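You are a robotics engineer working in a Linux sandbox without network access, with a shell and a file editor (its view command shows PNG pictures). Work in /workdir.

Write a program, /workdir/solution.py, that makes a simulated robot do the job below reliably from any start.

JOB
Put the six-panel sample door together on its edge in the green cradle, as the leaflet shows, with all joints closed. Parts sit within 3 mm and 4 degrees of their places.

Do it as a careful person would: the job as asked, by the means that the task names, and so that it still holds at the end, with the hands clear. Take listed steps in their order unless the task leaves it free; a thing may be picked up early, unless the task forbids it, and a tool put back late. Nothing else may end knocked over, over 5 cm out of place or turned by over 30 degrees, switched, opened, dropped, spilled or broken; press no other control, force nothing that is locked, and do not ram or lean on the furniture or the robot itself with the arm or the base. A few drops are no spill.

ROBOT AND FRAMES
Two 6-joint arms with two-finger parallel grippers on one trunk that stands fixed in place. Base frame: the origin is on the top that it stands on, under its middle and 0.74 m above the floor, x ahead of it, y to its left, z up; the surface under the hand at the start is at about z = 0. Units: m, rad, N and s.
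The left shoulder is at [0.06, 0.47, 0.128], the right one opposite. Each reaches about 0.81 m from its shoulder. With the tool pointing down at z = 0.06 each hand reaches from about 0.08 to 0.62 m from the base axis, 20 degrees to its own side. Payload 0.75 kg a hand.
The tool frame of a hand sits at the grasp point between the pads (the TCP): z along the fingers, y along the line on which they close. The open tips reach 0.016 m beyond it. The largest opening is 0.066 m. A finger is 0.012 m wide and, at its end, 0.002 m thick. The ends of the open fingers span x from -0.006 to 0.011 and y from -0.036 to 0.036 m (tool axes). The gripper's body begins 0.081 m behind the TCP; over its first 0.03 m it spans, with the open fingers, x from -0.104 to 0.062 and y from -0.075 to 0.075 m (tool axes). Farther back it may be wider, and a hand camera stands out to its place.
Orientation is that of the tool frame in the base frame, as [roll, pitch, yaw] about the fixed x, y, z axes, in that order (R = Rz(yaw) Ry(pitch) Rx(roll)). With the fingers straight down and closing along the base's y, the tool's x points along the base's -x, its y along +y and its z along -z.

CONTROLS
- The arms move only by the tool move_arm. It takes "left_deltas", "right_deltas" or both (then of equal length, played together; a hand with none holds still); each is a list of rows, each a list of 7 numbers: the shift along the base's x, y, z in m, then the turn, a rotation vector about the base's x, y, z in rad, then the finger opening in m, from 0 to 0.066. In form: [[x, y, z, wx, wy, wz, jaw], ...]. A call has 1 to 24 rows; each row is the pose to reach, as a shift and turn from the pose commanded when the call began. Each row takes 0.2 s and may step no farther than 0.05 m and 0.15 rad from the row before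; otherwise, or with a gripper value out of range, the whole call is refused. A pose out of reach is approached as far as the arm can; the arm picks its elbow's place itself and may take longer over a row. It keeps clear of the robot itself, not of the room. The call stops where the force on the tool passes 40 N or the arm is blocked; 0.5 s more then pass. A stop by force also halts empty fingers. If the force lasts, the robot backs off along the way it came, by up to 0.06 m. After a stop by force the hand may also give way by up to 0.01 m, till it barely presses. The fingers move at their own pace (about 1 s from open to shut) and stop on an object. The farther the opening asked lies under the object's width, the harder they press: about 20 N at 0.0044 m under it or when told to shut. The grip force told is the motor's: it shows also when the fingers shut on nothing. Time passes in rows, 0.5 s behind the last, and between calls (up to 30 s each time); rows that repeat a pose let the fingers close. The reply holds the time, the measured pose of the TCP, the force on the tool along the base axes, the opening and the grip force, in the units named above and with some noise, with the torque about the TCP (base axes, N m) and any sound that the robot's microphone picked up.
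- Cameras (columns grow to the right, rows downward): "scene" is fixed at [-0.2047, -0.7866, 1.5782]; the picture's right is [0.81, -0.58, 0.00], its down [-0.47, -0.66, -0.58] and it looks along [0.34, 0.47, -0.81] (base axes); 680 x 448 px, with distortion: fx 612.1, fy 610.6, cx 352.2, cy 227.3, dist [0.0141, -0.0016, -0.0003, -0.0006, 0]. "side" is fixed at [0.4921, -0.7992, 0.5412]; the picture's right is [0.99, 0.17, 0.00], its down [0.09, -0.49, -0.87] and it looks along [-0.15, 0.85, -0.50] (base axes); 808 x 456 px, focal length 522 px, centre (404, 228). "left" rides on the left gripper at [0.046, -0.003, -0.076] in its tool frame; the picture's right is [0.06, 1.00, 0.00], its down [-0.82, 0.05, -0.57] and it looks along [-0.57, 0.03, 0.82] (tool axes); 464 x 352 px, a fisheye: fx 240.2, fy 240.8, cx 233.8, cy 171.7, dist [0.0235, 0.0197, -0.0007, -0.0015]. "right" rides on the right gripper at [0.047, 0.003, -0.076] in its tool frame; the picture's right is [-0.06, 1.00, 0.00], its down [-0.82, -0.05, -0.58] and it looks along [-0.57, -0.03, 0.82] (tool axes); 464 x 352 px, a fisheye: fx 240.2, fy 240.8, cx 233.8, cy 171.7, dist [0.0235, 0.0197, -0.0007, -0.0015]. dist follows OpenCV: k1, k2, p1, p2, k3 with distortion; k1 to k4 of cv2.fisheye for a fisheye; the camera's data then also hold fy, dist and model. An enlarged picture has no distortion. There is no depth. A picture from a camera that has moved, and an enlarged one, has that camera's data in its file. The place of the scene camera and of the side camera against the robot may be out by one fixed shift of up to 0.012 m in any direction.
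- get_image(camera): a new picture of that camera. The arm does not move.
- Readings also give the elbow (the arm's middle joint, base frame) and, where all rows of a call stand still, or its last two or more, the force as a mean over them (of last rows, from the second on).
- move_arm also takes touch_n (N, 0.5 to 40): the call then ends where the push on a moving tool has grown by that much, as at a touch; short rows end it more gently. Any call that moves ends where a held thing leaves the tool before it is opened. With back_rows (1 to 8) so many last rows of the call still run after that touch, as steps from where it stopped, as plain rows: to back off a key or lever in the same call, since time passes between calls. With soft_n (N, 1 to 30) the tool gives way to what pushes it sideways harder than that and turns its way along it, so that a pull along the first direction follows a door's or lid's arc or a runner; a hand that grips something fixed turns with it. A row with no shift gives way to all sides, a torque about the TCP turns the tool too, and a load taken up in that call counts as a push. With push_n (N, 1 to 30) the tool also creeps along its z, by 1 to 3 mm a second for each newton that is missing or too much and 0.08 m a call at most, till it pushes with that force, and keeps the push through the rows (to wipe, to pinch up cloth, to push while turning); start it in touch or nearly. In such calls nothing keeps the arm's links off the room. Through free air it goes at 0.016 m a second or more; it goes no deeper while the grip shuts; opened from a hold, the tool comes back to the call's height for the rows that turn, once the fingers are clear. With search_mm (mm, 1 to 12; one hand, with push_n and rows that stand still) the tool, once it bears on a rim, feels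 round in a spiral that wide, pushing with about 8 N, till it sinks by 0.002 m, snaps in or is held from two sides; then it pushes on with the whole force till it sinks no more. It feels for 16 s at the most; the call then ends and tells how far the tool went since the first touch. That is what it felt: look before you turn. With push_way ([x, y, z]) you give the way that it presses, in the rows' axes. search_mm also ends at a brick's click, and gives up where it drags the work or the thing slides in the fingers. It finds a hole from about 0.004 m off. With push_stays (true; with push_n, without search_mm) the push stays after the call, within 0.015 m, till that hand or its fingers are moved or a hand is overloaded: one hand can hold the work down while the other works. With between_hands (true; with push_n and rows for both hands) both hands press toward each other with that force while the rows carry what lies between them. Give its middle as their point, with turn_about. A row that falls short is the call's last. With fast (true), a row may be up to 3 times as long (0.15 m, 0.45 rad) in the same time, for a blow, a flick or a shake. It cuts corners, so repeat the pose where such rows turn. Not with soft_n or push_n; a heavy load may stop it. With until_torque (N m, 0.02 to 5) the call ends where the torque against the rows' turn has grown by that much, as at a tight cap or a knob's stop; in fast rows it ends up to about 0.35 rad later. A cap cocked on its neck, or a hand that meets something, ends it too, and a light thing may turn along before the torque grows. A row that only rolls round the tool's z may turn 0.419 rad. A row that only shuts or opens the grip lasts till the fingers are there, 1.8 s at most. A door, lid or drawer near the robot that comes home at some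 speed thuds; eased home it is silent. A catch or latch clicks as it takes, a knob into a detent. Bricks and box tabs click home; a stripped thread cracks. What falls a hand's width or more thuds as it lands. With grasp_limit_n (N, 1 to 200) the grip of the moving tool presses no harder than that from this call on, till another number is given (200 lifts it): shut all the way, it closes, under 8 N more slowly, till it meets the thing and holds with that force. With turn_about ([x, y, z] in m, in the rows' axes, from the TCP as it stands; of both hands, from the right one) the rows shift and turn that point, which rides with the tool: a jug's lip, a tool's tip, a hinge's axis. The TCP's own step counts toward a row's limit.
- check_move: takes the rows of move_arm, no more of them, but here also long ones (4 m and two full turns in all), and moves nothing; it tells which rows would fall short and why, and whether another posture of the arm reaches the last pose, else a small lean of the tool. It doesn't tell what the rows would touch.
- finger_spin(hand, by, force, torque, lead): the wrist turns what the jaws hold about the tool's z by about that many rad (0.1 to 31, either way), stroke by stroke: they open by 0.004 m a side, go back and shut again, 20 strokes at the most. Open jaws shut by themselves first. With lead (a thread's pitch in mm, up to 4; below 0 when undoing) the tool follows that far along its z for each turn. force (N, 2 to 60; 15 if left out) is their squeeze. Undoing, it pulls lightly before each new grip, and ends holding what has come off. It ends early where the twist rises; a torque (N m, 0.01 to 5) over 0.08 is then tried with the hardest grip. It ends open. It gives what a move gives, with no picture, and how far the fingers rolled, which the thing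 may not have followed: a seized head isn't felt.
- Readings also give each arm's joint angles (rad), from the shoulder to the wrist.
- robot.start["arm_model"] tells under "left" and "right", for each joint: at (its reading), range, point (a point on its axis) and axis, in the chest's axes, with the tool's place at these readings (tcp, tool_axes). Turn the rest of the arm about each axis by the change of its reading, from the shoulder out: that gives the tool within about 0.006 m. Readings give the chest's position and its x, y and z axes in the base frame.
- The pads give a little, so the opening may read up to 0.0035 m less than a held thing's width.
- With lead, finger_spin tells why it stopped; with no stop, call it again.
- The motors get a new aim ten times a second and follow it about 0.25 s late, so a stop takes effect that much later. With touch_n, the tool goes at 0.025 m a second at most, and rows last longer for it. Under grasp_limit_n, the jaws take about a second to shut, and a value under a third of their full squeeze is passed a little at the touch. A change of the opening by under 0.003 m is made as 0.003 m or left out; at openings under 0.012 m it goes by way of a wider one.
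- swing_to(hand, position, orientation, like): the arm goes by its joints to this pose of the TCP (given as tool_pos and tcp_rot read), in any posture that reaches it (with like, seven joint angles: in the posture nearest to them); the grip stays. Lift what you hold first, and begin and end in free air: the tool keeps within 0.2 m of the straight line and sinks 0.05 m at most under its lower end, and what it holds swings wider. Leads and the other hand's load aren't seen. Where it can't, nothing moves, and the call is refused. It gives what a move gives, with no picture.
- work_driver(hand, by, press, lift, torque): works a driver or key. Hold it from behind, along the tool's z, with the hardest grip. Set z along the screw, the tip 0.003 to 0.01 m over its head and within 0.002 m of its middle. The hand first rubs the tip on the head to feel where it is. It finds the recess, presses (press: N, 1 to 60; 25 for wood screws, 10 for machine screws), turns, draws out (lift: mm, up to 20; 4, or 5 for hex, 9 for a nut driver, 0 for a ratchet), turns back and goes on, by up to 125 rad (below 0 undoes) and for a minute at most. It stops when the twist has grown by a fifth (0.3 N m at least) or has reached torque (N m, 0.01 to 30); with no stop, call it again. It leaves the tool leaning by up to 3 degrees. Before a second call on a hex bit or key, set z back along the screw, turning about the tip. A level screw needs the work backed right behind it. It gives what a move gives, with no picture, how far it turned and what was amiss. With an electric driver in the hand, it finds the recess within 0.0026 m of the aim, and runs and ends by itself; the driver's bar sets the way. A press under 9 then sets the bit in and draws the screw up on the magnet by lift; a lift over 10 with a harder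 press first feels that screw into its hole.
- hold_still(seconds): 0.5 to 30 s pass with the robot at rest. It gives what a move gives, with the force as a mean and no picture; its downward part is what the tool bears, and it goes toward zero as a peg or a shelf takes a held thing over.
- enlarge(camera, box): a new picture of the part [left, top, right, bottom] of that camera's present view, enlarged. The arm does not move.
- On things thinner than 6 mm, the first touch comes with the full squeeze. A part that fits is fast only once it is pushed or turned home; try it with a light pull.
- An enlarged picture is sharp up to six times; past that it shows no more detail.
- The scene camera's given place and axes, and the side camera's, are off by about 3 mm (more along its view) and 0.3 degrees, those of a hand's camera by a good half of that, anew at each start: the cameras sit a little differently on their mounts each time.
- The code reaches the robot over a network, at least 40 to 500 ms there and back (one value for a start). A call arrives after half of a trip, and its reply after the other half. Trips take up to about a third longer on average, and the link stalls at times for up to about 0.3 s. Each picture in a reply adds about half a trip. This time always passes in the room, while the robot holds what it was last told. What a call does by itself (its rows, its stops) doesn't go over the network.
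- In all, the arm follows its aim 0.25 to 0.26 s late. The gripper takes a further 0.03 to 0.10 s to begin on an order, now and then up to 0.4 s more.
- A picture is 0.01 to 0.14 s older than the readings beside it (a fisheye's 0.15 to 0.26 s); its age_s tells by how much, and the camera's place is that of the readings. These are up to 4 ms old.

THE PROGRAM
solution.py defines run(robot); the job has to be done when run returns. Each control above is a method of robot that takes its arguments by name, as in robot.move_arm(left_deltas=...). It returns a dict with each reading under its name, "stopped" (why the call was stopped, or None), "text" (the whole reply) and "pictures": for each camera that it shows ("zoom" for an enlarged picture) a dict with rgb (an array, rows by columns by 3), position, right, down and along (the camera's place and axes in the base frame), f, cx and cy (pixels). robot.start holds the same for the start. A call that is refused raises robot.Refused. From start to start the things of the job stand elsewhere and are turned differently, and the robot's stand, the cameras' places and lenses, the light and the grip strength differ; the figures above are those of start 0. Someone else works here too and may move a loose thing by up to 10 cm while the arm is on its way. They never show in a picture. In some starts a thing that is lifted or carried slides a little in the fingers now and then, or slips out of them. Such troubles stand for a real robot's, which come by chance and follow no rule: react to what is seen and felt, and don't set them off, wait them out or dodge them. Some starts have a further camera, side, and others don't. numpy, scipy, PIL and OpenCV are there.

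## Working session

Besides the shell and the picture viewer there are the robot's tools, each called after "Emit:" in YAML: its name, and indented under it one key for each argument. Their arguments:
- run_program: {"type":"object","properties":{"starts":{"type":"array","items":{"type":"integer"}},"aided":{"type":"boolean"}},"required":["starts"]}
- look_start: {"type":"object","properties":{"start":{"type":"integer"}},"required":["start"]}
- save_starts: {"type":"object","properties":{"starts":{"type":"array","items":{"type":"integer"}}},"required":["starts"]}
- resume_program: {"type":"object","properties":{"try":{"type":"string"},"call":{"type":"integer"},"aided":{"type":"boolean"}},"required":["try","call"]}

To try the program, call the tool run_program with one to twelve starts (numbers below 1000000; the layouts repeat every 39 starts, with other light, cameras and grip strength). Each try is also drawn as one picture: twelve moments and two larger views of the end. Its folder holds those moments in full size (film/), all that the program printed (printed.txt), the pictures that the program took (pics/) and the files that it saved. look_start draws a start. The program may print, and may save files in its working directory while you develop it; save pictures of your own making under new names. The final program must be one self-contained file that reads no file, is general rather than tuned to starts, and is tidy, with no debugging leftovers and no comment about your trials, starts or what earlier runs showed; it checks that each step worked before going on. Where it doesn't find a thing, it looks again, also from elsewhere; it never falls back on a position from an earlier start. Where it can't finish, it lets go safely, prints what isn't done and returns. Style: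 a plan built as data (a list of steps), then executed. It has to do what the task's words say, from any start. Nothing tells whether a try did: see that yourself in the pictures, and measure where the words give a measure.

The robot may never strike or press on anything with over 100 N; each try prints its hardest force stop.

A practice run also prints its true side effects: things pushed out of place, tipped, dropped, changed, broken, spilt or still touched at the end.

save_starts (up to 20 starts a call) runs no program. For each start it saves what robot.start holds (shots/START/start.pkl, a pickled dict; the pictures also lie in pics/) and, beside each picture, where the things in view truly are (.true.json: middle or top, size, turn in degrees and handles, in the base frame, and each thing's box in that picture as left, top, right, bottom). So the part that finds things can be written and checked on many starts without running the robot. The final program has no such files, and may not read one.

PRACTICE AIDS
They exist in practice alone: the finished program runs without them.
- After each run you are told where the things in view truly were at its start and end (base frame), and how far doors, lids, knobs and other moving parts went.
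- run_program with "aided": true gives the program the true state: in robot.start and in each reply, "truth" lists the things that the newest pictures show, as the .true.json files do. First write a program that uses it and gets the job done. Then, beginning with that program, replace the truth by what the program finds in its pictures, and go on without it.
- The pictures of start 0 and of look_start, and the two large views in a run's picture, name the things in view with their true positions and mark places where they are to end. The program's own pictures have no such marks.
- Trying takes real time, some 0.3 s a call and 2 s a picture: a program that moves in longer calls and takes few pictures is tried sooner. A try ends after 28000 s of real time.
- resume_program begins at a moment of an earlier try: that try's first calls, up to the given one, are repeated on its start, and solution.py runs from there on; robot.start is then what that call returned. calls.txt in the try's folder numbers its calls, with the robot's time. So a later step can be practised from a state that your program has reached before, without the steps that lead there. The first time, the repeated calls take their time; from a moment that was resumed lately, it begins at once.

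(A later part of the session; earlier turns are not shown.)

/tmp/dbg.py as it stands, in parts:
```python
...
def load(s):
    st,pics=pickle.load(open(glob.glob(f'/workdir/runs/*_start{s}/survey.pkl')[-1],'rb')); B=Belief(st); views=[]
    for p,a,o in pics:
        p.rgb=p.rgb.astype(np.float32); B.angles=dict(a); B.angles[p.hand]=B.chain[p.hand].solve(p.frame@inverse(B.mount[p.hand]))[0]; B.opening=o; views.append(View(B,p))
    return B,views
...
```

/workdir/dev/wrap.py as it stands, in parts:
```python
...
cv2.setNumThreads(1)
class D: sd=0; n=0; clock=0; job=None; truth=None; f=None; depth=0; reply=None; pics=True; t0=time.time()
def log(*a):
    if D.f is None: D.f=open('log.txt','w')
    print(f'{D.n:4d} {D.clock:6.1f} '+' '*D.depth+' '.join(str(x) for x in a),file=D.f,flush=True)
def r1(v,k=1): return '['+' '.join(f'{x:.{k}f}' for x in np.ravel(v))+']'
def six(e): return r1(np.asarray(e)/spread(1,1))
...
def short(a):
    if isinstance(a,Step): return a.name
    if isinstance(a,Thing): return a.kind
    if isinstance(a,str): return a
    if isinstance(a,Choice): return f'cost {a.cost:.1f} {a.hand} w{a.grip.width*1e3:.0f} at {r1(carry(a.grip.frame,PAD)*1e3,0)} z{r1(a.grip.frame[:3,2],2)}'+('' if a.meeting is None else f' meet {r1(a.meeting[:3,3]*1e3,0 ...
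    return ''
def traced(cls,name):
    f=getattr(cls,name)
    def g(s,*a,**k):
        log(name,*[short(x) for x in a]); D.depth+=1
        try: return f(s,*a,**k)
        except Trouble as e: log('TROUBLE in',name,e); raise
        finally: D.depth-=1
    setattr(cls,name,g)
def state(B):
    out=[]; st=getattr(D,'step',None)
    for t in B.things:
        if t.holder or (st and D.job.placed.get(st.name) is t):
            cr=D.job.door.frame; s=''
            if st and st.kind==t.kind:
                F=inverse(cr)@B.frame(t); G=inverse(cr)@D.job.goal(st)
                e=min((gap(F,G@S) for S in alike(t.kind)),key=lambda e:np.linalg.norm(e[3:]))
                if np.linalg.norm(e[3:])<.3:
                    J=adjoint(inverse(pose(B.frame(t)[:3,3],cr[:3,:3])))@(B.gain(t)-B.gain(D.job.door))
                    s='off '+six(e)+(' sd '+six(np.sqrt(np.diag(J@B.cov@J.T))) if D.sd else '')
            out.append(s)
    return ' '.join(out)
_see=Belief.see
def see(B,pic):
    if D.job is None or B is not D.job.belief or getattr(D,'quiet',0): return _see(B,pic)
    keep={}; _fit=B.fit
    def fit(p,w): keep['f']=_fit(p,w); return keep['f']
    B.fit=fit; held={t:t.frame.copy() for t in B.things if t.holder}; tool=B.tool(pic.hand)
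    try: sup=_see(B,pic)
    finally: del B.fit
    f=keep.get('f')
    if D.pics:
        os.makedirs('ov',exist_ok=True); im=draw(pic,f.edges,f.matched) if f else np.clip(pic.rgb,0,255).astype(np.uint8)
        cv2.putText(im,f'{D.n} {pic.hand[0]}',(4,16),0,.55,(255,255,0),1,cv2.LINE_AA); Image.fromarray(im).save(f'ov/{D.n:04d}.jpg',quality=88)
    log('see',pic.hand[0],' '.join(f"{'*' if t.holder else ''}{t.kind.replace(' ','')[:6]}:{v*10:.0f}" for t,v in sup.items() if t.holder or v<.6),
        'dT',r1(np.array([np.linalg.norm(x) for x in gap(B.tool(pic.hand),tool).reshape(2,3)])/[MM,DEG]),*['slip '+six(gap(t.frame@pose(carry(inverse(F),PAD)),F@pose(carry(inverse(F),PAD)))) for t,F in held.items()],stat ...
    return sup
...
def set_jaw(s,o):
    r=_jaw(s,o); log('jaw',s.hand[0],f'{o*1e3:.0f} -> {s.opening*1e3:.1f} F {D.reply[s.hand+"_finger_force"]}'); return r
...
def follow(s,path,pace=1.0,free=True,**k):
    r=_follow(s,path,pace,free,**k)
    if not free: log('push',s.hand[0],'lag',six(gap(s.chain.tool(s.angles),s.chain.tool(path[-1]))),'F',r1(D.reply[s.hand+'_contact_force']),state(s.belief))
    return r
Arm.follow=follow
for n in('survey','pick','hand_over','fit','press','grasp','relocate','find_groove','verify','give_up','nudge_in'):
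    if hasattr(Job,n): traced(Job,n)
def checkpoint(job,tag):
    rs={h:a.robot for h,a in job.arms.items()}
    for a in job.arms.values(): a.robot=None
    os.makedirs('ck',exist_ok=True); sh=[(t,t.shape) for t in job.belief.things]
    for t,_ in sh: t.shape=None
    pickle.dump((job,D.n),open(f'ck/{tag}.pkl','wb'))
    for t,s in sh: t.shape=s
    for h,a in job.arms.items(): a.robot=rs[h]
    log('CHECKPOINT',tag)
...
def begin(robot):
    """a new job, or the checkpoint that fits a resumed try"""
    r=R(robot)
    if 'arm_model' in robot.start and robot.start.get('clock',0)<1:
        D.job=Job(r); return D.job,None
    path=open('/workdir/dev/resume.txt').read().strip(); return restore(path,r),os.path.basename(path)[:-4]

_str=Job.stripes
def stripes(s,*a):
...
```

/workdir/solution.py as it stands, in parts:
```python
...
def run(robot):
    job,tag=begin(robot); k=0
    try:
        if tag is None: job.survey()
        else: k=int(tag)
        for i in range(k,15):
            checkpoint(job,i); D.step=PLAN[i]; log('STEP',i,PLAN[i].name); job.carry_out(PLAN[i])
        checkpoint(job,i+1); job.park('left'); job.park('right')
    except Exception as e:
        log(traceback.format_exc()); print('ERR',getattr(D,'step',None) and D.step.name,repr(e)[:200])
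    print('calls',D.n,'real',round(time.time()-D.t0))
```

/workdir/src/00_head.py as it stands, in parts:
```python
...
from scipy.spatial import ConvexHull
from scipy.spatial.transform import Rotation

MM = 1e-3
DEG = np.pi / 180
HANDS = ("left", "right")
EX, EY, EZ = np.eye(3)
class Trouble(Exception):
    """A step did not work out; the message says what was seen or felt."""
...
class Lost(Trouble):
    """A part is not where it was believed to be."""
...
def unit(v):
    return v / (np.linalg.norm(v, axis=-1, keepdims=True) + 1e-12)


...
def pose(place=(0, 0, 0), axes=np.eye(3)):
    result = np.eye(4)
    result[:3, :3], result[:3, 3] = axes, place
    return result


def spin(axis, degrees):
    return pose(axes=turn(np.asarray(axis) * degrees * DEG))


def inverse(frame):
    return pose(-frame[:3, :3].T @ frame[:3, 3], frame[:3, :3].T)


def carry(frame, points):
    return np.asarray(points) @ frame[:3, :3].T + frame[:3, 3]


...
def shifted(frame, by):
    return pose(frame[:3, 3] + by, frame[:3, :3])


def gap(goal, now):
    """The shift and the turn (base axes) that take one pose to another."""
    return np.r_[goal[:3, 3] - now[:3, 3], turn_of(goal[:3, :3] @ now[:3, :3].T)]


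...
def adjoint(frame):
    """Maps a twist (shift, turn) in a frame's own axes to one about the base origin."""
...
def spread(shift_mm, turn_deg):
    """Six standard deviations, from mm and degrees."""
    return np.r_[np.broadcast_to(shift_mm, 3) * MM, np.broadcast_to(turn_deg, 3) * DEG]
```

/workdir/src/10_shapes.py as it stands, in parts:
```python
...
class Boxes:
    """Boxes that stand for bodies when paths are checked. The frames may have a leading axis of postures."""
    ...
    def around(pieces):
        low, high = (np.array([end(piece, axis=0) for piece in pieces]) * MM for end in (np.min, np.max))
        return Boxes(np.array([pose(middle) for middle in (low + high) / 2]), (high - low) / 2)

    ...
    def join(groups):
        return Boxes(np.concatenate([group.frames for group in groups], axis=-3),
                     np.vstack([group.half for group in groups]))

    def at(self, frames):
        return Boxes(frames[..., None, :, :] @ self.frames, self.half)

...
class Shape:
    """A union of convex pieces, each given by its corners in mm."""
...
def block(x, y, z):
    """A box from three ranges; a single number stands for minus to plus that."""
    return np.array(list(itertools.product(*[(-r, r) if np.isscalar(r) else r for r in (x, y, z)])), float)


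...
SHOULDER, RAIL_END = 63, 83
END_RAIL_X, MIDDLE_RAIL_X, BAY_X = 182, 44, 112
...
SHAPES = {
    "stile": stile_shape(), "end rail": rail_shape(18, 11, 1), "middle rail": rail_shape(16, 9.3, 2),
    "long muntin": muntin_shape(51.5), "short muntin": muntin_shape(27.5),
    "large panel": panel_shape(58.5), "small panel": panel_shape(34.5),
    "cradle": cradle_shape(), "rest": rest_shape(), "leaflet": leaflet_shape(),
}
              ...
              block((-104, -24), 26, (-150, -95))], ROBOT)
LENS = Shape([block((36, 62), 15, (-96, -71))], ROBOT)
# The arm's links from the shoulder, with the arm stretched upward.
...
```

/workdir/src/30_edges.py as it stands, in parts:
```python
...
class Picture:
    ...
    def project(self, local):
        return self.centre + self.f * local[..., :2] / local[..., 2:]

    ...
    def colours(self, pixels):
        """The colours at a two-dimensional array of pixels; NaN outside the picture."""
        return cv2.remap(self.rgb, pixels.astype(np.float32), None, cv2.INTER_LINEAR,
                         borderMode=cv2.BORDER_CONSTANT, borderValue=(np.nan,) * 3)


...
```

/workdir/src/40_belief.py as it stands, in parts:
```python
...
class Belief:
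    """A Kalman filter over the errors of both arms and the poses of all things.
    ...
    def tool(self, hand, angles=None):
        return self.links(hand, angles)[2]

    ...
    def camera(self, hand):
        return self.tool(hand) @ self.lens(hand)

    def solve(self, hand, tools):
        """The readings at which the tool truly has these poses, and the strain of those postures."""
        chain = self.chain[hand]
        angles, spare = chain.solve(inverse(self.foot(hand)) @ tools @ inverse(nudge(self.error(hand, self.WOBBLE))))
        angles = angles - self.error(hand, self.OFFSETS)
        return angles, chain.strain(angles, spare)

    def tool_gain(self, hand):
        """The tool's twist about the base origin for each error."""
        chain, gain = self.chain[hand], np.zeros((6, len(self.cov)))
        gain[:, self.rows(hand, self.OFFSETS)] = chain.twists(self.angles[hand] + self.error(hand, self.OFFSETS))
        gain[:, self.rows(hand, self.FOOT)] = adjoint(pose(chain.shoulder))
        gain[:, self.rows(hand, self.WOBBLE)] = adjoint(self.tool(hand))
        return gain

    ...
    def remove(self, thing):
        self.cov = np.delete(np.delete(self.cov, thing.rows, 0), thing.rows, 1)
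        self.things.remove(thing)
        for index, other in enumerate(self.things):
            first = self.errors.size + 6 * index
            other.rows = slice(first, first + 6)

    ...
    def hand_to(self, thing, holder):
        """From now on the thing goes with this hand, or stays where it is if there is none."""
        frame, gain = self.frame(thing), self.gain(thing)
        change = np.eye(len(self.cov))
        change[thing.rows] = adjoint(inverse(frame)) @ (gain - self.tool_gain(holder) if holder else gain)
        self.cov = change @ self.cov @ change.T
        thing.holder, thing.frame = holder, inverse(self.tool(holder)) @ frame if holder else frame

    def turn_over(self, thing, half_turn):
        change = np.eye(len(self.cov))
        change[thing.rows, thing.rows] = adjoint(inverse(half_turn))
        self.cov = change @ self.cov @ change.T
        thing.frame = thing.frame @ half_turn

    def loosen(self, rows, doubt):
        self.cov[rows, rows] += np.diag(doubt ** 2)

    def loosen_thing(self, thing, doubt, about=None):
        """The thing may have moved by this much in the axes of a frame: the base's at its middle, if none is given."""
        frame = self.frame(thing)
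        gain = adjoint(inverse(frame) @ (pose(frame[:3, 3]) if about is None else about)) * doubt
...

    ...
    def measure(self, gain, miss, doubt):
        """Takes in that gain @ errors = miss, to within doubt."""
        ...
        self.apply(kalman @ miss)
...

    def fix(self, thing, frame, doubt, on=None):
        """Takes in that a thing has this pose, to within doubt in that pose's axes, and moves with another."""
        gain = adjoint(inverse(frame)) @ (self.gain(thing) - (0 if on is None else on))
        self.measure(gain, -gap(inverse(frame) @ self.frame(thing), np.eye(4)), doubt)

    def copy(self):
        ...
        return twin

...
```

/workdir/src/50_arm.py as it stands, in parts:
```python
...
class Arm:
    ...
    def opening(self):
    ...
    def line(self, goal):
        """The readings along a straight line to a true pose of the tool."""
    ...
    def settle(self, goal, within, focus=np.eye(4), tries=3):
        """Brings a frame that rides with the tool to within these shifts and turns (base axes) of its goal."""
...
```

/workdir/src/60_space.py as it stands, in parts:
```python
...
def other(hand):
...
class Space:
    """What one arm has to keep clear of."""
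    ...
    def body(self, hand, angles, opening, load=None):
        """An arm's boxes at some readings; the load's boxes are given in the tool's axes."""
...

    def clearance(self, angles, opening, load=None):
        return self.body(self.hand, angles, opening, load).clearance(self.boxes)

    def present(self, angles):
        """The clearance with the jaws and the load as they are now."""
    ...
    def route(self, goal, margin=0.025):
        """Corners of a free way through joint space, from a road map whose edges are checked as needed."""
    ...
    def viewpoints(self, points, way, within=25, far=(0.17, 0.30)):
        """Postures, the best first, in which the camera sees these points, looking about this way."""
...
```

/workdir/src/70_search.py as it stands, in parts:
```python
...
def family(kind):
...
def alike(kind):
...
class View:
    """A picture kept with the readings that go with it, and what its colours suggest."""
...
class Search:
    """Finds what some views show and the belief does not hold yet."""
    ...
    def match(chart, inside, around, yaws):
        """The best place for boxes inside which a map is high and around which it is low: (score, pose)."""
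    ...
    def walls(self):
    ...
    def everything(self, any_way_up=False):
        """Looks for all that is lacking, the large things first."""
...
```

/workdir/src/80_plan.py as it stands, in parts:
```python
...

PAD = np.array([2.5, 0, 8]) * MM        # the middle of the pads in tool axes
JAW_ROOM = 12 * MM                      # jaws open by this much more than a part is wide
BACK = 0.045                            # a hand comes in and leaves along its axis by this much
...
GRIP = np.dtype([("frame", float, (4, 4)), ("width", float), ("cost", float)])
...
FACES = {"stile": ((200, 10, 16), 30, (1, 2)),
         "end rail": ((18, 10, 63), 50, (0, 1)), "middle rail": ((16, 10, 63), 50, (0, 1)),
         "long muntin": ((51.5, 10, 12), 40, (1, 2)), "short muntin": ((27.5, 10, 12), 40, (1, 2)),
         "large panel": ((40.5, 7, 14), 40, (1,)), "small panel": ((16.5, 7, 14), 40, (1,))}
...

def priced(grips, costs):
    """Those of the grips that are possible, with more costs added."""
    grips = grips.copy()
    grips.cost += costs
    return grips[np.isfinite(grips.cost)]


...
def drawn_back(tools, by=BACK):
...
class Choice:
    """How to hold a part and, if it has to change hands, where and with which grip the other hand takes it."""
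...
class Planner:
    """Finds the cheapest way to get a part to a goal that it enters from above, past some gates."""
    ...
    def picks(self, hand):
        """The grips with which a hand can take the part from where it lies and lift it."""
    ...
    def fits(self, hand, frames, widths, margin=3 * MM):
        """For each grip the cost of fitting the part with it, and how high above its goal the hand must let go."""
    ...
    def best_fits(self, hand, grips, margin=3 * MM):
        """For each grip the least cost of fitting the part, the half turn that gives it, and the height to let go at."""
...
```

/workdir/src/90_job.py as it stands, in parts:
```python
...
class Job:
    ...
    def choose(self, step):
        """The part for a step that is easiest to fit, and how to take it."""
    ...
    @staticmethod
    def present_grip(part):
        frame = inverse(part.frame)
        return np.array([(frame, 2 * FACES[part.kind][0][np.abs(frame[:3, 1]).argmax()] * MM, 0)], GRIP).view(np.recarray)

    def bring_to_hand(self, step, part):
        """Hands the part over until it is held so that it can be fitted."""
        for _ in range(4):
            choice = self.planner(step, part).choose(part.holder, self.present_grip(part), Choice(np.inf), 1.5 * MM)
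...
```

```bash
cd /workdir; df -h /workdir /tmp | cat; rm -rf dev/src_old2; cp -r src dev/src_old2; rm src/90_job.py
cat > src/85_steps.py <<'E'


# ---------------------------------------------------------------- the leaflet's steps

@dataclass
class Gate:
    """Where a part may catch on its way down into the door."""
    height: float           # above its place
    axis: int               # of the door, along which it has to be in line
    play: float


@dataclass
class Step:
    name: str
    kind: str
    place: np.ndarray       # in the cradle's axes
    gates: list             # from the top down
    mates: tuple            # the steps whose parts guide it in


def leaflet_steps():
    along, through = 0, 1
    steps = []

    def add(name, kind, x, z, gates, mates=(), turned=np.eye(4)):
        gates = [Gate(height * MM, axis, play * MM) for height, axis, play in gates]
        steps.append(Step(name, kind, pose([x * MM, 0, z * MM]) @ turned, gates, tuple(mates)))

    rails = {"left end rail": -END_RAIL_X, "left middle rail": -MIDDLE_RAIL_X,
             "right middle rail": MIDDLE_RAIL_X, "right end rail": END_RAIL_X}
    bays = list(zip(("left", "middle", "right"), (-BAY_X, 0, BAY_X), itertools.pairwise(rails)))
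    tenon = [(20, through, 2.0), (13, along, 1.4)]
    end_tenon = [(20, along, 2.2)] + tenon

    add("bottom stile", "stile", 0, 28, [(21, through, 2.8), (18, along, 3.0)])
    for name, x in rails.items():
        kind = name.split(maxsplit=1)[1]
        add(name, kind, x, 107, end_tenon if kind == "end rail" else tenon, ["bottom stile"], spin(EZ, 180 * (x > 0)))
    for bay, x, mates in bays:
        add(f"lower {bay} panel", "large panel" if x else "small panel", x, 69.5,
            [(152.5, along, 3.0), (132.5, through, 1.8)], mates)
    for bay, x, mates in bays:
        add(f"{bay} muntin", "long muntin" if x else "short muntin", x, 107,
            [(88, along, 3.5), (75, along, 0.7), (68.3, through, 2.0)], mates)
    for bay, x, mates in bays:
        add(f"upper {bay} panel", "large panel" if x else "small panel", x, 144.5,
            [(77.5, along, 3.0), (57.5, through, 1.8)], mates)
    add("top stile", "stile", 0, 186, end_tenon, rails, spin(EX, 180))
    return steps


PLAN = leaflet_steps()
E
cat > src/90_bench.py <<'E'


# ---------------------------------------------------------------- getting about and looking

UNSEEN = Boxes.around([block((100, 800), 600, (0, 80)), block((460, 800), 400, (0, 130)),
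                       block((520, 800), 400, (0, 270))])       # kept clear of until the table has been seen
DOWNWARD = np.diag([-1.0, 1.0, -1.0])


class Bench:
    """Both arms, the belief, and the parts that are in the door so far."""

    def __init__(self, robot):
        self.belief = Belief(robot.start)
        self.arms = {hand: Arm(robot, self.belief, hand) for hand in HANDS}
        self.placed = {}
        self.unseen = [UNSEEN]

    @property
    def door(self):
        return next(thing for thing in self.belief.things if thing.kind == "cradle")

    def goal(self, step):
        """A step's place, shifted as far as the parts that guide it in stand off theirs."""
        goal = self.door.frame @ step.place
        shifts = [np.zeros(3)] * (not step.mates)
        for mate in (self.placed[name] for name in step.mates):
            meant = self.door.frame @ mate.place
            joint = carry(inverse(meant), goal[:3, 3] + step.gates[-1].height * EZ)
            joint = np.clip(joint, mate.shape.low, mate.shape.high)
            shifts.append(carry(mate.frame, joint) - carry(meant, joint))
        return shifted(goal, np.mean(shifts, axis=0) * [1, 1, 0])

    def planner(self, step, part):
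        return Planner(self.belief, part, self.goal(step), np.array([gate.height for gate in step.gates]))

    def space(self, hand, **options):
        return Space(self.belief, hand, also=self.unseen, **options)

    def nearer_hand(self, point):
        return min(HANDS, key=lambda hand: np.linalg.norm(self.belief.chain[hand].shoulder - point))

    def go(self, hand, angles):
        arm = self.arms[hand]
        corners = np.vstack([arm.angles, self.space(hand).route(angles)])
        stopped = arm.follow(np.vstack([np.linspace(a, b, 12)[1:] for a, b in itertools.pairwise(corners)]))
        if stopped:
            raise Trouble(f"the {hand} arm was stopped on its way: {stopped}")

    def go_to(self, hand, tool):
        self.go(hand, self.belief.solve(hand, tool)[0])

    def park(self, hand):
        """Takes a hand out of the other's way."""
        side = 1 if hand == "left" else -1
        tools = [pose([x, side * y, z], DOWNWARD) for x in (0.36, 0.42) for y in (0.33, 0.39) for z in (0.2, 0.25)]
        angles, strain = self.belief.solve(hand, np.array(tools))
        best = angles[np.argmin(strain - 200 * self.space(hand, other_arm=False).present(angles))]
        if np.abs(best - self.arms[hand].angles).max() > 0.3:
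            self.go(hand, best)

    def withdraw(self, hand):
        """Draws an open hand straight away from what is near it: back, upward or in between."""
        arm, space = self.arms[hand], self.space(hand)

        def merit(goal):
            path = arm.line(goal)
            clearance = space.present(path)
            strain = self.belief.solve(hand, goal)[1]
            return clearance.min() * 10 + clearance[-1] - min(strain, 50) * MM

        ways = unit(np.array([-arm.tool[:3, 2] * back + EZ * (1 - back) for back in (0, 0.4, 0.6, 1)]))
        arm.slide(max((shifted(arm.tool, way * far) for way in ways for far in (0.03, 0.065, 0.11)), key=merit), 0.5,
                  free=False)

    def face(self, hand, points, way, space=None, **options):
        """Brings a hand's camera to see some points. Tells whether it could."""
        for angles in (space or self.space(hand)).viewpoints(points, way, **options)[:3]:
            try:
                self.go(hand, angles)
                return True
            except NoWay:
                continue
        return False

    def face_door(self, hand, points, slant=0.25, space=None):
        """Brings a hand's camera before the door, looking at a slant toward the other arm's side."""
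        way = self.door.frame[:3, 1] + [0, -slant * np.sign(self.belief.chain[hand].shoulder[1]), -0.45]
        return any(self.face(hand, points, way, space, within=within, far=(0.18, far))
                   for within, far in ((13, 0.32), (25, 0.38), (40, 0.45)))

    def look(self, hand, points=None):
        return self.belief.see(self.arms[hand].picture(points))

    def look_at(self, hand, part):
        if self.look(hand).get(part, 1) < 0.45:
            raise Lost(part)

    def near_piece(self, part, hand, below=0.0):
        """Corners around a part, or around a stile's end on this hand's side, and so far below it."""
        frame, corners = self.belief.frame(part), part.shape.corners.copy()
        if part.kind == "stile":
            side = np.sign(frame[1, 0] * self.belief.chain[hand].shoulder[1])
            corners[:, 0] = side * (0.145 + 0.055 * np.sign(corners[:, 0]))
        points = carry(frame, corners)
        return np.vstack([points, np.maximum(points - below * EZ, [-9, -9, 0.015])])
E
cat > src/91_find.py <<'E'


# ---------------------------------------------------------------- looking for things

# Points of the table and the ways to look at them.
SURVEY = {"left": [((0.40, 0.05), (0.5, -0.6)), ((0.36, 0.10), (-0.25, -0.25)), ((0.17, 0.2), (-0.35, -0.3)),
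                   ((0.32, 0.36), (-0.3, 0.35)), ((0.30, 0.45), (0.1, 0.5)), ((0.55, 0.45), (0.6, 0.3)),
                   ((0.53, 0.17), (0.6, 0)), ((0.35, 0.3), (0, -0.6))],
          "right": [((0.40, 0), (0.5, 0.6)), ((0.33, -0.08), (-0.3, 0.25)), ((0.27, -0.33), (-0.3, -0.1)),
                    ((0.5, -0.3), (0.6, -0.1)), ((0.53, -0.1), (0.5, 0.1)), ((0.4, -0.28), (0, 0.6))]}


def take_views(bench, hand, sights):
    views = []
    for point, way in sights:
        if bench.face(hand, np.array([[*point, 0]]), [*way, -1], within=8, far=(0.28, 0.36)):
            views.append(View(bench.belief, bench.arms[hand].picture()))
    bench.park(hand)
    return views


def survey(bench):
    """Looks the table over until everything is found."""
    bench.park("right")
    for attempt in range(3):
        aside = bench.belief.random.normal(0, 0.03 * attempt, 2)
        views = [view for hand in HANDS
                 for view in take_views(bench, hand, [(point + aside, way) for point, way in SURVEY[hand]])]
        search = Search(bench.belief, views)
        lacking = search.everything(any_way_up=bool(attempt or bench.placed))
        if bench.unseen and "cradle" not in lacking:
            search.walls()
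        if not lacking:
            bench.unseen = []
            return
    raise Trouble("not found: " + ", ".join(lacking))


def relocate(bench, part):
    """Forgets a part that is not where it was and looks for it, at first near there."""
    belief, near = bench.belief, bench.belief.frame(part)[:3, 3]
    hand = part.holder or bench.nearer_hand(near)
    belief.remove(part)
    bench.unseen = [Boxes.around([block(130, 130, (0, 80))]).at(pose(near * [1, 1, 0]))]
    bench.arms[hand].set_jaw(WIDE)
    bench.park(other(hand))
    views = take_views(bench, hand, [(near[:2], way) for way in ((0.35, 0), (-0.2, 0.3), (-0.2, -0.3))])
    if Search(belief, views).everything(any_way_up=True):
        survey(bench)
    bench.unseen = []


def stripes(bench, part, axis, side):
    """The greatest step in brightness across one side of a part; None if that side cannot be seen."""
    hand, length = bench.nearer_hand(part.frame[:3, 3]), np.eye(3)[2 - axis]
    middle = side * part.shape.high[axis] * np.eye(3)[axis]
    if part.kind == "stile":        # between its mortises
        middle += BAY_X * MM * EX * np.sign(part.frame[1, 0] * bench.belief.chain[hand].shoulder[1])
    patch = middle + (np.linspace(-25, 25, 25)[:, None, None] * length + np.linspace(-7, 7, 15)[:, None] * EY) * MM
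    points = carry(part.frame, patch).reshape(-1, 3)
    bench.park(other(hand))
    if not bench.face(hand, points[::31], unit(-side * part.frame[:3, axis] - EZ), within=12, far=(0.15, 0.22)):
        return None
    bench.look_at(hand, part)
    picture = bench.arms[hand].picture(points)
    local = carry(inverse(bench.belief.camera(hand)) @ part.frame, patch)
    profile = np.log(picture.colours(picture.project(local)).mean((0, 2)))
    steps = profile[2:] - profile[:-2]
    return np.abs(steps - np.median(steps)).max()


def find_groove(bench, part):
    """Makes sure on which side a part that has one groove has it."""
    axis, unclear = (2 if part.kind == "stile" else 0), 0.11
    here = stripes(bench, part, axis, 1) or unclear
    if here < 2 * unclear:
        there = stripes(bench, part, axis, -1) or unclear
        if there == here:
            raise Trouble(f"the groove of a {part.kind} cannot be seen")
        if there > here:
            bench.belief.turn_over(part, spin(EY, 180))
    part.groove_seen = True
E
cat > src/92_take.py <<'E'


# ---------------------------------------------------------------- taking parts

def choose_part(bench, step):
    """The part for a step that is easiest to fit, and how to take it."""
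    best, chosen = Choice(np.inf), None
    for part in bench.belief.things:
        if part.kind == step.kind and part.place is None:
            planner = bench.planner(step, part)
            for hand in HANDS:
                choice = planner.choose(hand, planner.picks(hand), best)
                if choice is not best:
                    best, chosen = choice, part
    if chosen is None:
        raise Trouble(f"no {step.kind} lies so that it can be taken and fitted")
    return chosen, best


def grasp(bench, hand, part, grip):
    """Closes in on a part by sight and shuts the jaws on it."""
    arm, belief = bench.arms[hand], bench.belief

    def target(back):
        return drawn_back(belief.frame(part) @ grip.frame, back)

    arm.set_jaw(WIDE)
    bench.go_to(hand, target(BACK + 0.02))
    belief.loosen_thing(part, spread((1.5, 1.5, 0.1), (0.1, 0.1, 1)))
    bench.look_at(hand, part)
    arm.set_jaw(grip.width + JAW_ROOM)
    try:
        arm.slide(target(0.028), 0.6)
        bench.look_at(hand, part)
        arm.settle(target(0.024), spread(2, 1.5), pose(PAD))
        arm.slide(target(0), 0.3, free=False)
        bench.look_at(hand, part)
        if np.linalg.norm(gap(target(0), arm.tool)[:3]) > 6 * MM:
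            raise Lost(part)
        arm.settle(target(0), spread(1.5, 1.5), pose(PAD), tries=2)
        arm.set_jaw(0)
        if abs(arm.opening - grip.width) > 3.5 * MM:
            raise Lost(part)
    except Lost:
        arm.set_jaw(grip.width + JAW_ROOM)
        arm.slide(drawn_back(arm.tool, BACK + 0.02), free=False)
        raise
    belief.note_grasp(part, hand)


def let_go(bench, hand):
    arm = bench.arms[hand]
    arm.set_jaw(arm.opening + JAW_ROOM)
    bench.withdraw(hand)


def check_held(bench, part):
    """Sees whether a part is still in the fingers, and how far it has slid there."""
    hand, belief = part.holder, bench.belief
    if bench.arms[hand].opening < 3 * MM:
        raise Lost(part)
    picture = bench.arms[hand].picture()
    for slide, swing in ((1, 2), (6, 12)):
        belief.loosen_grip(part, slide, swing)
        if belief.see(picture).get(part, 1) > 0.6:
            return


def pick(bench, part, choice):
    arm = bench.arms[choice.hand]
    bench.park(other(choice.hand))
    grasp(bench, choice.hand, part, choice.grip)
    if arm.slide(shifted(arm.tool, BACK * EZ), free=False):
        raise Lost(part)
    check_held(bench, part)


def hand_over(bench, part, choice):
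    giver, taker = part.holder, other(part.holder)
    bench.park(taker)
    bench.go_to(giver, choice.meeting @ inverse(part.frame))
    check_held(bench, part)
    grasp(bench, taker, part, choice.next_grip)
    let_go(bench, giver)
    check_held(bench, part)
    bench.park(giver)


def bring_to_hand(bench, step, part):
    """Hands a part over until it is held so that it can be fitted."""
    for _ in range(4):
        choice = bench.planner(step, part).choose(part.holder, present_grip(part), Choice(np.inf), 1.5 * MM)
        if choice.hand is None:
            break
        if choice.meeting is None:
            return
        hand_over(bench, part, choice)
    raise Trouble(f"the {step.name} is not held so that it can be fitted")
E
cat > src/93_fit.py <<'E'


# ---------------------------------------------------------------- fitting parts

class Aim:
    """Learns from hits and misses by how much the pictures mislead along the door's x and y."""
    ERRORS = np.linspace(-4, 4, 41) * MM

    def __init__(self):
        odds = np.exp(-0.5 * (self.ERRORS / (0.9 * MM)) ** 2) + 0.02
        self.odds = np.outer(odds, odds)

    def chances(self, gates, axis, offsets, blur):
        """For each error along an axis, the chance of passing some gates with these seen offsets."""
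        play = min((gate.play for gate in gates if gate.axis == axis), default=1.0)
        return ndtr((play - np.abs(offsets[:, None] - self.ERRORS)) / blur)

    def best(self, gates):
        x, y = (self.chances(gates, axis, self.ERRORS, 0.7 * MM) for axis in (0, 1))
        chances = x @ self.odds @ y.T
        return self.ERRORS[list(np.unravel_index(chances.argmax(), chances.shape))]

    def note(self, gates, offsets, passed):
        chances = np.outer(*(self.chances(gates, axis, offsets[:, axis], 0.5 * MM).min(0) for axis in (0, 1)))
        self.odds *= chances + 0.01 if passed else 1 - 0.85 * chances


class Fitting:
    """Lowers a held part into the door while the other hand's camera watches."""
    ABOVE = 0.03

    def __init__(self, bench, step, part):
        self.bench, self.belief, self.step, self.part = bench, bench.belief, step, part
        self.hand, self.watcher, self.arm = part.holder, other(part.holder), bench.arms[part.holder]
        self.turned = bench.planner(step, part).best_fits(self.hand, present_grip(part), 1.5 * MM)[1][0]
        self.axes = bench.door.frame[:3, :3]
        self.aim = Aim()

    def tool_at(self, rise, aside=(0, 0)):
        goal = shifted(self.bench.goal(self.step), self.axes @ [*aside, rise])
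        return goal @ self.turned @ inverse(self.part.frame)

    def offsets(self):
        """How far both lower corners of the part are from their goals, in the door's axes."""
        goal = self.bench.goal(self.step)
        corners = goal[:3, 3] + [[-1, 0, -1], [1, 0, -1]] * self.part.shape.high @ self.axes.T
        return (carry(self.belief.frame(self.part) @ inverse(goal @ self.turned), corners) - corners) @ self.axes

    def lowest(self):
        """How far down the hand can go with the part as it sits in the fingers now."""
        grip = present_grip(self.part)
        planner = self.bench.planner(self.step, self.part)
        return planner.fits(self.hand, self.turned @ grip.frame, grip.width, 1.5 * MM)[1][0]

    def observe(self):
        self.bench.look(self.watcher, self.bench.near_piece(self.part, self.watcher, 0.02))
        self.bench.look(self.hand)

    def press_to(self, rise, aside, pace):
        """Moves the part where it may touch the door. Gives the offsets that it has if it has not slipped."""
        self.arm.slide(self.tool_at(rise, aside), pace, free=False)
        offsets = self.offsets()
        self.belief.loosen_grip(self.part, 0.7, 2.5)
        for thing in self.bench.placed.values():
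            if family(thing.kind) == "rail":
                foot = shifted(self.bench.door.frame @ thing.place, -SHOULDER * MM * EZ)
                self.belief.loosen_thing(thing, spread((0.15, 0.1, 0.05), (0.3, 0.3, 0.1)), foot)
        self.observe()
        return offsets

    def approach(self):
        bench, top = self.bench, self.step.gates[0].height
        bench.park(self.watcher)
        bench.go_to(self.hand, self.tool_at(top + self.ABOVE))
        check_held(bench, self.part)
        postures = self.belief.solve(self.hand, np.array([self.tool_at(rise) for rise in (top, min(self.lowest(), top))]))[0]
        later = self.belief.copy()
        later.angles[self.hand] = postures[0]
        space = Space(later, self.watcher)
        space.avoid(self.hand, np.vstack([self.arm.angles, postures]))
        head_on = abs(self.belief.camera(self.hand)[:3, 2] @ self.axes[:, 1]) > 0.6
        points = bench.near_piece(self.part, self.watcher) - self.ABOVE * EZ
        points[:, 2] = points[:, 2].min() + np.where(points[:, 2] > points[:, 2].mean(), 0.02, -0.005)
        bench.face_door(self.watcher, points, 1.1 if head_on else 0.25, space)
        self.observe()
        self.arm.slide(self.tool_at(top + 0.01))
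        self.observe()

    def stroke(self, gates):
        """Lines the part up above some gates and lowers it past them."""
        top, half = gates[0].height + 0.004, self.part.shape.high
        tight = np.isin([0, 1], [gate.axis for gate in gates])
        aside = np.where(tight, self.aim.best(gates), self.offsets()[:, :2].mean(0))
        if self.offsets()[:, 2].min() < top - 0.003:
            self.press_to(top + 0.002, aside, 0.2)
        within = np.r_[np.where(tight, 0.9, 2)[::-1], 2, 1.1 / half[[0, 2, 0]]] * MM
        focus = inverse(self.tool_at(0)) @ pose(self.bench.goal(self.step)[:3, 3] - half[2] * EZ)
        self.arm.settle(self.tool_at(top, aside), np.minimum(within, 0.02), focus)
        offsets = self.press_to(gates[-1].height - 0.007, aside, 0.06)
        height = self.offsets()[:, 2].max()
        self.aim.note([gate for gate in gates if gate.height > height + 0.0025], offsets, True)
        if caught := [gate for gate in gates if gate.height <= height + 0.0025]:
            self.aim.note([gate for gate in caught if gate.height > caught[0].height - 0.004], offsets, False)

    def thread(self):
        for _ in range(16):
            ahead = [gate for gate in self.step.gates if gate.height <= self.offsets()[:, 2].max() + 0.0025]
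            if not ahead:
                return
            if self.lowest() == np.inf:
                break
            self.stroke([gate for gate in ahead if gate.height > ahead[0].height - 0.008])
        self.press_to(self.step.gates[0].height + self.ABOVE, (0, 0), 0.2)
        raise Trouble(f"the {self.step.name} does not go in")

    def run(self):
        self.approach()
        self.thread()
        self.press_to(min(self.lowest(), self.offsets()[:, 2].min()) or -0.004, self.offsets()[:, :2].mean(0), 0.15)
        self.belief.hand_to(self.part, None)
        self.part.place = self.step.place @ self.turned
        self.bench.placed[self.step.name] = self.part
        let_go(self.bench, self.hand)
        self.belief.put(self.part, self.bench.door, self.part.place, spread((0.7, 0.5, 1.5), (0.7, 1.2, 0.5)))
        self.bench.park(self.hand)


def is_seated(bench, part, hand):
    """Looks whether a part is down in its place; from another spot too, if the first picture leaves doubt."""
    for attempt in range(3):
        points = bench.near_piece(part, hand, 0.005)
        if attempt:
            bench.park(other(hand))
            bench.face_door(hand, points)
        if bench.look(hand, points).get(part, 0) > 0.6:
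            corners = carry(inverse(bench.door.frame @ part.place) @ part.frame, part.shape.corners)
            if np.abs(corners - part.shape.corners)[:, 2].max() < 2.5 * MM:
                return True
    return False
E
cat > src/95_job.py <<'E'


# ---------------------------------------------------------------- the job

def carry_out(bench, step):
    for _ in range(6):
        try:
            for part in bench.belief.things:
                if part.kind == step.kind in ALIKE and not part.groove_seen:
                    find_groove(bench, part)
            part, choice = choose_part(bench, step)
            pick(bench, part, choice)
            bring_to_hand(bench, step, part)
            fitting = Fitting(bench, step, part)
            fitting.run()
            if not is_seated(bench, part, fitting.watcher):
                raise Trouble(f"the {step.name} is not down in its place")
            return
        except Lost as lost:
            relocate(bench, lost.part)
    raise Trouble(f"the {step.name} was lost again and again")
E
python - <<'E'
def sub(p,a,b):
    s=open(p).read(); assert a in s,(p,a); open(p,'w').write(s.replace(a,b))
sub('src/00_head.py',"from scipy.spatial.transform import Rotation\n","from scipy.spatial.transform import Rotation\nfrom scipy.special import ndtr\n")
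sub('src/80_plan.py',"PAD = np.array([2.5, 0, 8]) * MM        # the middle of the pads in tool axes\n","")
sub('src/10_shapes.py',"LENS = Shape(","PAD = np.array([2.5, 0, 8]) * MM        # the middle of the pads\nLENS = Shape(")
sub('src/80_plan.py',"def priced(grips, costs):",'''def present_grip(part):
    frame = inverse(part.frame)
    width = 2 * FACES[part.kind][0][np.abs(frame[:3, 1]).argmax()] * MM
    return np.array([(frame, width, 0)], GRIP).view(np.recarray)


def priced(grips, costs):''')
sub('src/40_belief.py','''    def fix(self, thing, frame, doubt, on=None):
        """Takes in that a thing has this pose, to within doubt in that pose's axes, and moves with another."""
        gain = adjoint(inverse(frame)) @ (self.gain(thing) - (0 if on is None else on))
        self.measure(gain, -gap(inverse(frame) @ self.frame(thing), np.eye(4)), doubt)
''','''    def put(self, thing, base, place, doubt):
        """Whatever was known of a thing, it now has this place on another, to within doubt."""
        change = np.eye(len(self.cov))
        thing.frame = base.frame @ place
        change[thing.rows] = adjoint(inverse(thing.frame)) @ self.gain(base)
        self.cov = change @ self.cov @ change.T
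        self.loosen(thing.rows, doubt)

    def note_grasp(self, thing, hand):
        """The thing now goes with this hand, square between its pads."""
        self.hand_to(thing, hand)
        pads = self.tool(hand) @ pose(PAD)
        self.loosen_thing(thing, spread((0.8, 2, 0.8), (3, 1.5, 3)), pads)
        held = inverse(pose(PAD)) @ thing.frame
        normal = max(np.r_[held[:3, :3].T, -held[:3, :3].T], key=lambda axis: axis[1])
        lean = np.cross(normal, EY)
        gain = adjoint(inverse(pads)) @ (self.gain(thing) - self.tool_gain(hand))
        self.measure(gain[[1, 3, 5]], np.array([-held[:3, 3] @ normal, lean[0], lean[2]]), spread(0.5, 1)[[1, 3, 5]])

    def loosen_grip(self, thing, slide, swing):
        """A held thing may have slid by so many mm and swung by so many degrees between the pads."""
        self.loosen_thing(thing, spread((slide, 0.2, slide), (0.35, swing, 0.35)), self.tool(thing.holder) @ pose(PAD))
''')
sub('src/60_space.py','''    def clearance(self, angles, opening, load=None):''','''    def avoid(self, hand, postures):
        """Keeps clear of the other arm in these postures too."""
        bodies = [self.body(hand, angles, self.belief.opening[hand]) for angles in postures]
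        self.boxes = Boxes.join([self.boxes] + bodies)

    def clearance(self, angles, opening, load=None):''')
s=open('dev/wrap.py').read()
a=s.index("def state(B):"); b=s.index("_see=Belief.see")
s=s[:a]+'''def state(B):
    out=[]; st=getattr(D,'step',None)
    for t in B.things:
        if t.holder or (st and D.job.placed.get(st.name) is t):
            cr=D.job.door.frame; s=''
            if st and st.kind==t.kind and all(m in D.job.placed for m in st.mates):
                F=inverse(cr)@B.frame(t); G=inverse(cr)@D.job.goal(st)
                e=min((gap(F,G@S) for S in alike(t.kind)),key=lambda e:np.linalg.norm(e[3:]))
                if np.linalg.norm(e[3:])<.5 and np.linalg.norm(e[:2])<.03:
                    J=adjoint(inverse(pose(B.frame(t)[:3,3],cr[:3,:3])))@(B.gain(t)-B.gain(D.job.door))
                    s='off '+six(e)+(' sd '+six(np.sqrt(np.diag(J@B.cov@J.T))) if D.sd else '')
            out.append(s)
    return ' '.join(out)
def freeze(B):
    b=B.copy()
    for t in b.things: t.shape=None
    return b
def thaw(b):
    for t in b.things: t.shape=SHAPES[t.kind]
    return b
def load_see(run,n):
    b,p,png=pickle.load(open(f'/workdir/runs/{run}/see/{n:04d}.pkl','rb')); p.rgb=cv2.imdecode(png,1).astype(np.float32)+4
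    return thaw(b),p
'''+s[b:]
s=s.replace("    keep={}; _fit=B.fit\n","""    if D.dump:
        os.makedirs('see',exist_ok=True); p=copy.copy(pic); p.rgb=None
        pickle.dump((freeze(B),p,cv2.imencode('.png',np.clip(pic.rgb-3.5,0,255).astype(np.uint8))[1]),open(f'see/{D.n:04d}.pkl','wb'))
    keep={}; _fit=B.fit
""").replace("class D: sd=0;","class D: dump=1; sd=0;")
a=s.index("def traced(cls,name):"); b=s.index("def state(B):")
s=s[:a]+'''def traced(cls,name,result=False):
    f=getattr(cls,name)
    def g(*a,**k):
        log(name,*[short(x) for x in a if short(x)]); D.depth+=1
        try:
            r=f(*a,**k)
            if result: log('->',r)
            return r
        except Trouble as e: log('TROUBLE in',name,e); raise
        finally: D.depth-=1
    setattr(cls,name,g)
    if cls is door: globals()[name]=g
'''+s[b:]
a=s.index("for n in('survey'"); b=s.index("def checkpoint")
s=s[:a]+'''for n in('survey','pick','hand_over','grasp','relocate','find_groove','let_go','press_down','give_up','stripes','is_seated'):
    if hasattr(door,n): traced(door,n,n in('stripes','is_seated'))
traced(Fitting,'approach')
_stroke=Fitting.stroke
def stroke(s,gates):
    log('stroke',[round(g.height*1e3) for g in gates],'aim',r1(s.aim.best(gates)*1e3)); _stroke(s,gates); log('stroked',r1(s.offsets()*1e3))
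Fitting.stroke=stroke
'''+s[b:]
s=s[:s.index("_str=Job.stripes")].replace("D.job=Job(r)","D.job=Bench(r)")
open('dev/wrap.py','w').write(s)
s=open('solution.py').read().replace('job.survey()','survey(job)').replace('job.carry_out(PLAN[i])','carry_out(job,PLAN[i])'); open('solution.py','w').write(s)
E
python -c "
import sys; sys.path.insert(0,'dev')
from wrap import *
a=Aim(); g=PLAN[1].gates; print(a.best(g)); a.note(g[:2],np.zeros((2,3)),False); print(a.best(g)); a.note(g[:2],np.array([[0,0.001,0]]*2),True); a.note(g[2:],np.array([[.0005,0,0]]*2),False); print(a.best(g[2:]))"
```

```text
Filesystem      Size  Used Avail Use% Mounted on
/dev/vda        252G  2.8G   79G   4% /
/dev/vda        252G  2.8G   79G   4% /
[0. 0.]
[0. 0.]
[-0. -0.]
```

Emit:
run_program:
  starts: [0,3,13]

```text
start 0: the program ran to its end; ended at 756 s after 543 calls; force stops 0; side effects: none; picture: runs/016_start0/film.png
truly, at the start (base frame, m): door stile middle [0.21, 0.015, 0.01], turned -96.0 degrees; door stile middle [0.308, 0.023, 0.01], turned -95.0 degrees; end rail middle [0.329, 0.29, 0.01], turned -93.0 degrees; middle rail middle [0.405, 0.41, 0.01], turned -96.0 degrees; middle rail middle [0.209, 0.345, 0.01], turned -89.0 degrees; end rail middle [0.252, 0.512, 0.01], turned -109.0 degrees; long muntin middle [0.66, 0.423, 0.012], turned 118.0 degrees; short muntin middle [0.495, 0.569, 0.012], turned 85.0 degrees; long muntin middle [0.521, -0.039, 0.012], turned -99.0 degrees; large door panel middle [0.276, -0.302, 0.042], turned -88.0 degrees; small door panel middle [0.181, -0.306, 0.042], turned -88.0 degrees; large door panel middle [0.228, -0.304, 0.042], turned -88.0 degrees; large door panel middle [0.519, -0.332, 0.042], turned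 -90.0 degrees; small door panel middle [0.567, -0.333, 0.042], turned -90.0 degrees; large door panel middle [0.471, -0.332, 0.042], turned -90.0 degrees; panel rest middle [0.228, -0.304, 0.01], turned -88.0 degrees
truly, at the end (base frame, m): door stile middle [0.21, 0.016, 0.01], turned -96.0 degrees; door stile middle [0.403, 0.021, 0.028], turned -90.0 degrees; end rail middle [0.403, 0.203, 0.107], turned -90.0 degrees; middle rail middle [0.403, 0.065, 0.107], turned -90.0 degrees; middle rail middle [0.403, -0.023, 0.107], turned -90.0 degrees; end rail middle [0.403, -0.161, 0.107], turned 90.0 degrees; long muntin middle [0.66, 0.423, 0.012], turned 118.0 degrees; short muntin middle [0.403, 0.109, 0.107], turned -90.0 degrees; long muntin middle [0.521, -0.039, 0.012], turned -99.0 degrees; large door panel middle [0.155, 0.127, 0.013], turned 55.0 degrees; small door panel middle [0.403, 0.021, 0.069], turned 90.0 degrees; large door panel middle [0.403, 0.134, 0.069], turned -90.0 degrees; large door panel middle [0.519, -0.333, 0.042], turned -90.0 degrees; small door panel middle [0.567, -0.333, 0.042], turned -90.0 degrees; large door panel middle [0.403, -0.092, 0.069], turned -90.0 degrees; door leaflet middle [0.677, 0.02, 0.133], turned -90.0 degrees
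ERR left muntin Trouble('the left muntin is not down in its place')
calls 543 real 667

start 3: the program ran to its end; ended at 822 s after 617 calls; force stops 0; side effects: door muntin is still touched; picture: runs/016_start3/film.png
truly, at the start (base frame, m): door stile middle [0.211, -0.036, 0.01], turned -78.0 degrees; door stile middle [0.325, -0.052, 0.01], turned -87.0 degrees; end rail middle [0.241, 0.217, 0.01], turned -101.0 degrees; middle rail middle [0.268, 0.365, 0.01], turned -98.0 degrees; middle rail middle [0.359, 0.293, 0.01], turned -93.0 degrees; end rail middle [0.302, 0.459, 0.01], turned -85.0 degrees; long muntin middle [0.443, 0.458, 0.012], turned 80.0 degrees; short muntin middle [0.566, 0.466, 0.012], turned 89.0 degrees; long muntin middle [0.542, 0.291, 0.012], turned -91.0 degrees; large door panel middle [0.324, -0.396, 0.042], turned -121.0 degrees; small door panel middle [0.241, -0.347, 0.042], turned -121.0 degrees; large door panel middle [0.283, -0.372, 0.042], turned -121.0 degrees; large door panel middle [0.477, -0.351, 0.042], turned -76.0 degrees; small door panel middle [0.523, -0.339, 0.042], turned -76.0 degrees; large door panel middle [0.43, -0.362, 0.042], turned -76.0 degrees; panel rest middle [0.283, -0.372, 0.01], turned -121.0 degrees
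truly, at the end (base frame, m): door stile middle [0.211, -0.036, 0.01], turned -78.0 degrees; door stile middle [0.403, -0.029, 0.028], turned -90.0 degrees; end rail middle [0.403, 0.153, 0.107], turned -90.0 degrees; middle rail middle [0.403, -0.073, 0.107], turned -90.0 degrees; middle rail middle [0.403, 0.015, 0.107], turned -90.0 degrees; end rail middle [0.403, -0.211, 0.107], turned 89.0 degrees; long muntin middle [0.28, -0.012, 0.245], turned -102.0 degrees; short muntin middle [0.566, 0.466, 0.012], turned 89.0 degrees; long muntin middle [0.542, 0.291, 0.012], turned -91.0 degrees; large door panel middle [0.326, -0.398, 0.042], turned -121.0 degrees; small door panel middle [0.403, -0.028, 0.069], turned 90.0 degrees; large door panel middle [0.284, -0.373, 0.042], turned -121.0 degrees; large door panel middle [0.403, 0.084, 0.069], turned 90.0 degrees; small door panel middle [0.521, -0.34, 0.042], turned -76.0 degrees; large door panel middle [0.403, -0.141, 0.069], turned -90.0 degrees; panel rest middle [0.284, -0.373, 0.01], turned -121.0 degrees
ERR left muntin Trouble('the left muntin is not held so that it can be fitted')
calls 617 real 774

start 13: the program ran to its end; ended at 282 s after 206 calls; force stops 0; side effects: none; picture: runs/016_start13/film.png
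truly, at the start (base frame, m): door stile middle [0.239, 0.024, 0.01], turned -93.0 degrees; door stile middle [0.318, 0.046, 0.01], turned -86.0 degrees; end rail middle [0.332, 0.288, 0.01], turned -85.0 degrees; middle rail middle [0.247, 0.427, 0.01], turned -93.0 degrees; middle rail middle [0.316, 0.364, 0.01], turned -84.0 degrees; end rail middle [0.273, 0.495, 0.01], turned -99.0 degrees; long muntin middle [0.641, 0.465, 0.012], turned 80.0 degrees; short muntin middle [0.585, 0.35, 0.012], turned -47.0 degrees; long muntin middle [0.481, 0.382, 0.012], turned 106.0 degrees; large door panel middle [0.3, -0.296, 0.042], turned -56.0 degrees; small door panel middle [0.22, -0.35, 0.042], turned -56.0 degrees; large door panel middle [0.26, -0.323, 0.042], turned -56.0 degrees; large door panel middle [0.58, -0.304, 0.042], turned -74.0 degrees; small door panel middle [0.626, -0.291, 0.042], turned -74.0 degrees; large door panel middle [0.534, -0.317, 0.042], turned -74.0 degrees; panel rest middle [0.26, -0.323, 0.01], turned -56.0 degrees
truly, at the end (base frame, m): door stile middle [0.239, 0.024, 0.01], turned -93.0 degrees; door stile middle [0.403, 0.021, 0.028], turned -90.0 degrees; end rail middle [0.332, 0.288, 0.01], turned -85.0 degrees; middle rail middle [0.247, 0.427, 0.01], turned -93.0 degrees; middle rail middle [0.316, 0.364, 0.01], turned -84.0 degrees; end rail middle [0.273, 0.495, 0.01], turned -99.0 degrees; long muntin middle [0.641, 0.465, 0.012], turned 80.0 degrees; short muntin middle [0.585, 0.35, 0.012], turned -47.0 degrees; long muntin middle [0.481, 0.382, 0.012], turned 106.0 degrees; large door panel middle [0.3, -0.296, 0.042], turned -56.0 degrees; small door panel middle [0.22, -0.35, 0.042], turned -56.0 degrees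; large door panel middle [0.26, -0.323, 0.042], turned -56.0 degrees; large door panel middle [0.58, -0.304, 0.042], turned -74.0 degrees; small door panel middle [0.626, -0.291, 0.042], turned -74.0 degrees; large door panel middle [0.534, -0.317, 0.042], turned -74.0 degrees; panel rest middle [0.26, -0.323, 0.01], turned -56.0 degrees
ERR bottom stile Trouble('the bottom stile is not down in its place')
calls 206 real 260
```

```bash
cd /workdir; cat > dev/top.py <<'E'
# one line a step: calls, hand-overs, strokes and troubles
import sys,re,glob
for d in sorted(glob.glob(f'/workdir/runs/{sys.argv[1]}')):
    out=[]; 
    for l in open(d+'/log.txt'):
        m=re.match(r' *(\d+) +[\d.]+ +(.*)',l)
        if not m: continue
        n,t=m.groups()
        if t.startswith('STEP'): out.append(f' |{t.split()[1]}@{n} ')
        elif t.startswith('pick'): out.append('P'+re.search('(left|right) w',t).group(1)[0])
        elif t.startswith('hand_over'): out.append('H')
        elif t.startswith('stroke '): out.append('.')
        elif t.startswith('relocate'): out.append(f'<reloc@{n}>')
        elif t.startswith('survey'): out.append(f'<survey@{n}>')
        elif t.startswith('press_down'): out.append(f'<press@{n}>')
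        elif t.startswith('!!'): out.append(f'<{"DROP" if "held thing" in t else t[3:50]}@{n}>')
        elif t.startswith('TROUBLE'): out.append(f'<T:{t.split()[2]}@{n}>')
        elif t.startswith('CAUGHT'): out.append(f'<{t[7:60]}@{n}>')
        elif t=='-> False': out.append(f'<unseated@{n}>')
    print(d.split('/')[-1],''.join(out),'end@'+n)
E
python dev/top.py '016*'
```

```text
016_start0 <survey@0> |0@31 PlH. |1@91 Pl. |2@133 Pl.. |3@174 Pl. |4@208 PlH. |5@262 PrH<T:grasp@281><T:hand_over@281><reloc@281><right None ['heard: thud'] F [-0.4 -1.1 -0.7]@282>PrH.. |6@345 Pr.. |7@387 Pr... |8@432 Pl<T:grasp@436><T:pick@436><reloc@436>Pl<T:grasp@452><T:pick@452><reloc@452>Pl<T:grasp@466><T:pick@466><reloc@466>Pl<T:grasp@482><T:pick@482><reloc@482>Pl<T:grasp@491><T:pick@491><reloc@491>Pl..<unseated@543> end@543
016_start13 <survey@0> |0@31 PlH..............<unseated@206> end@206
016_start3 <survey@0> |0@31 PlH........... |1@182 Pl. |2@222 Pl. |3@256 Pl. |4@290 PlH. |5@343 PrHHH.. |6@436 Pr... |7@484 Pr... |8@531 PlHHHH end@617
```

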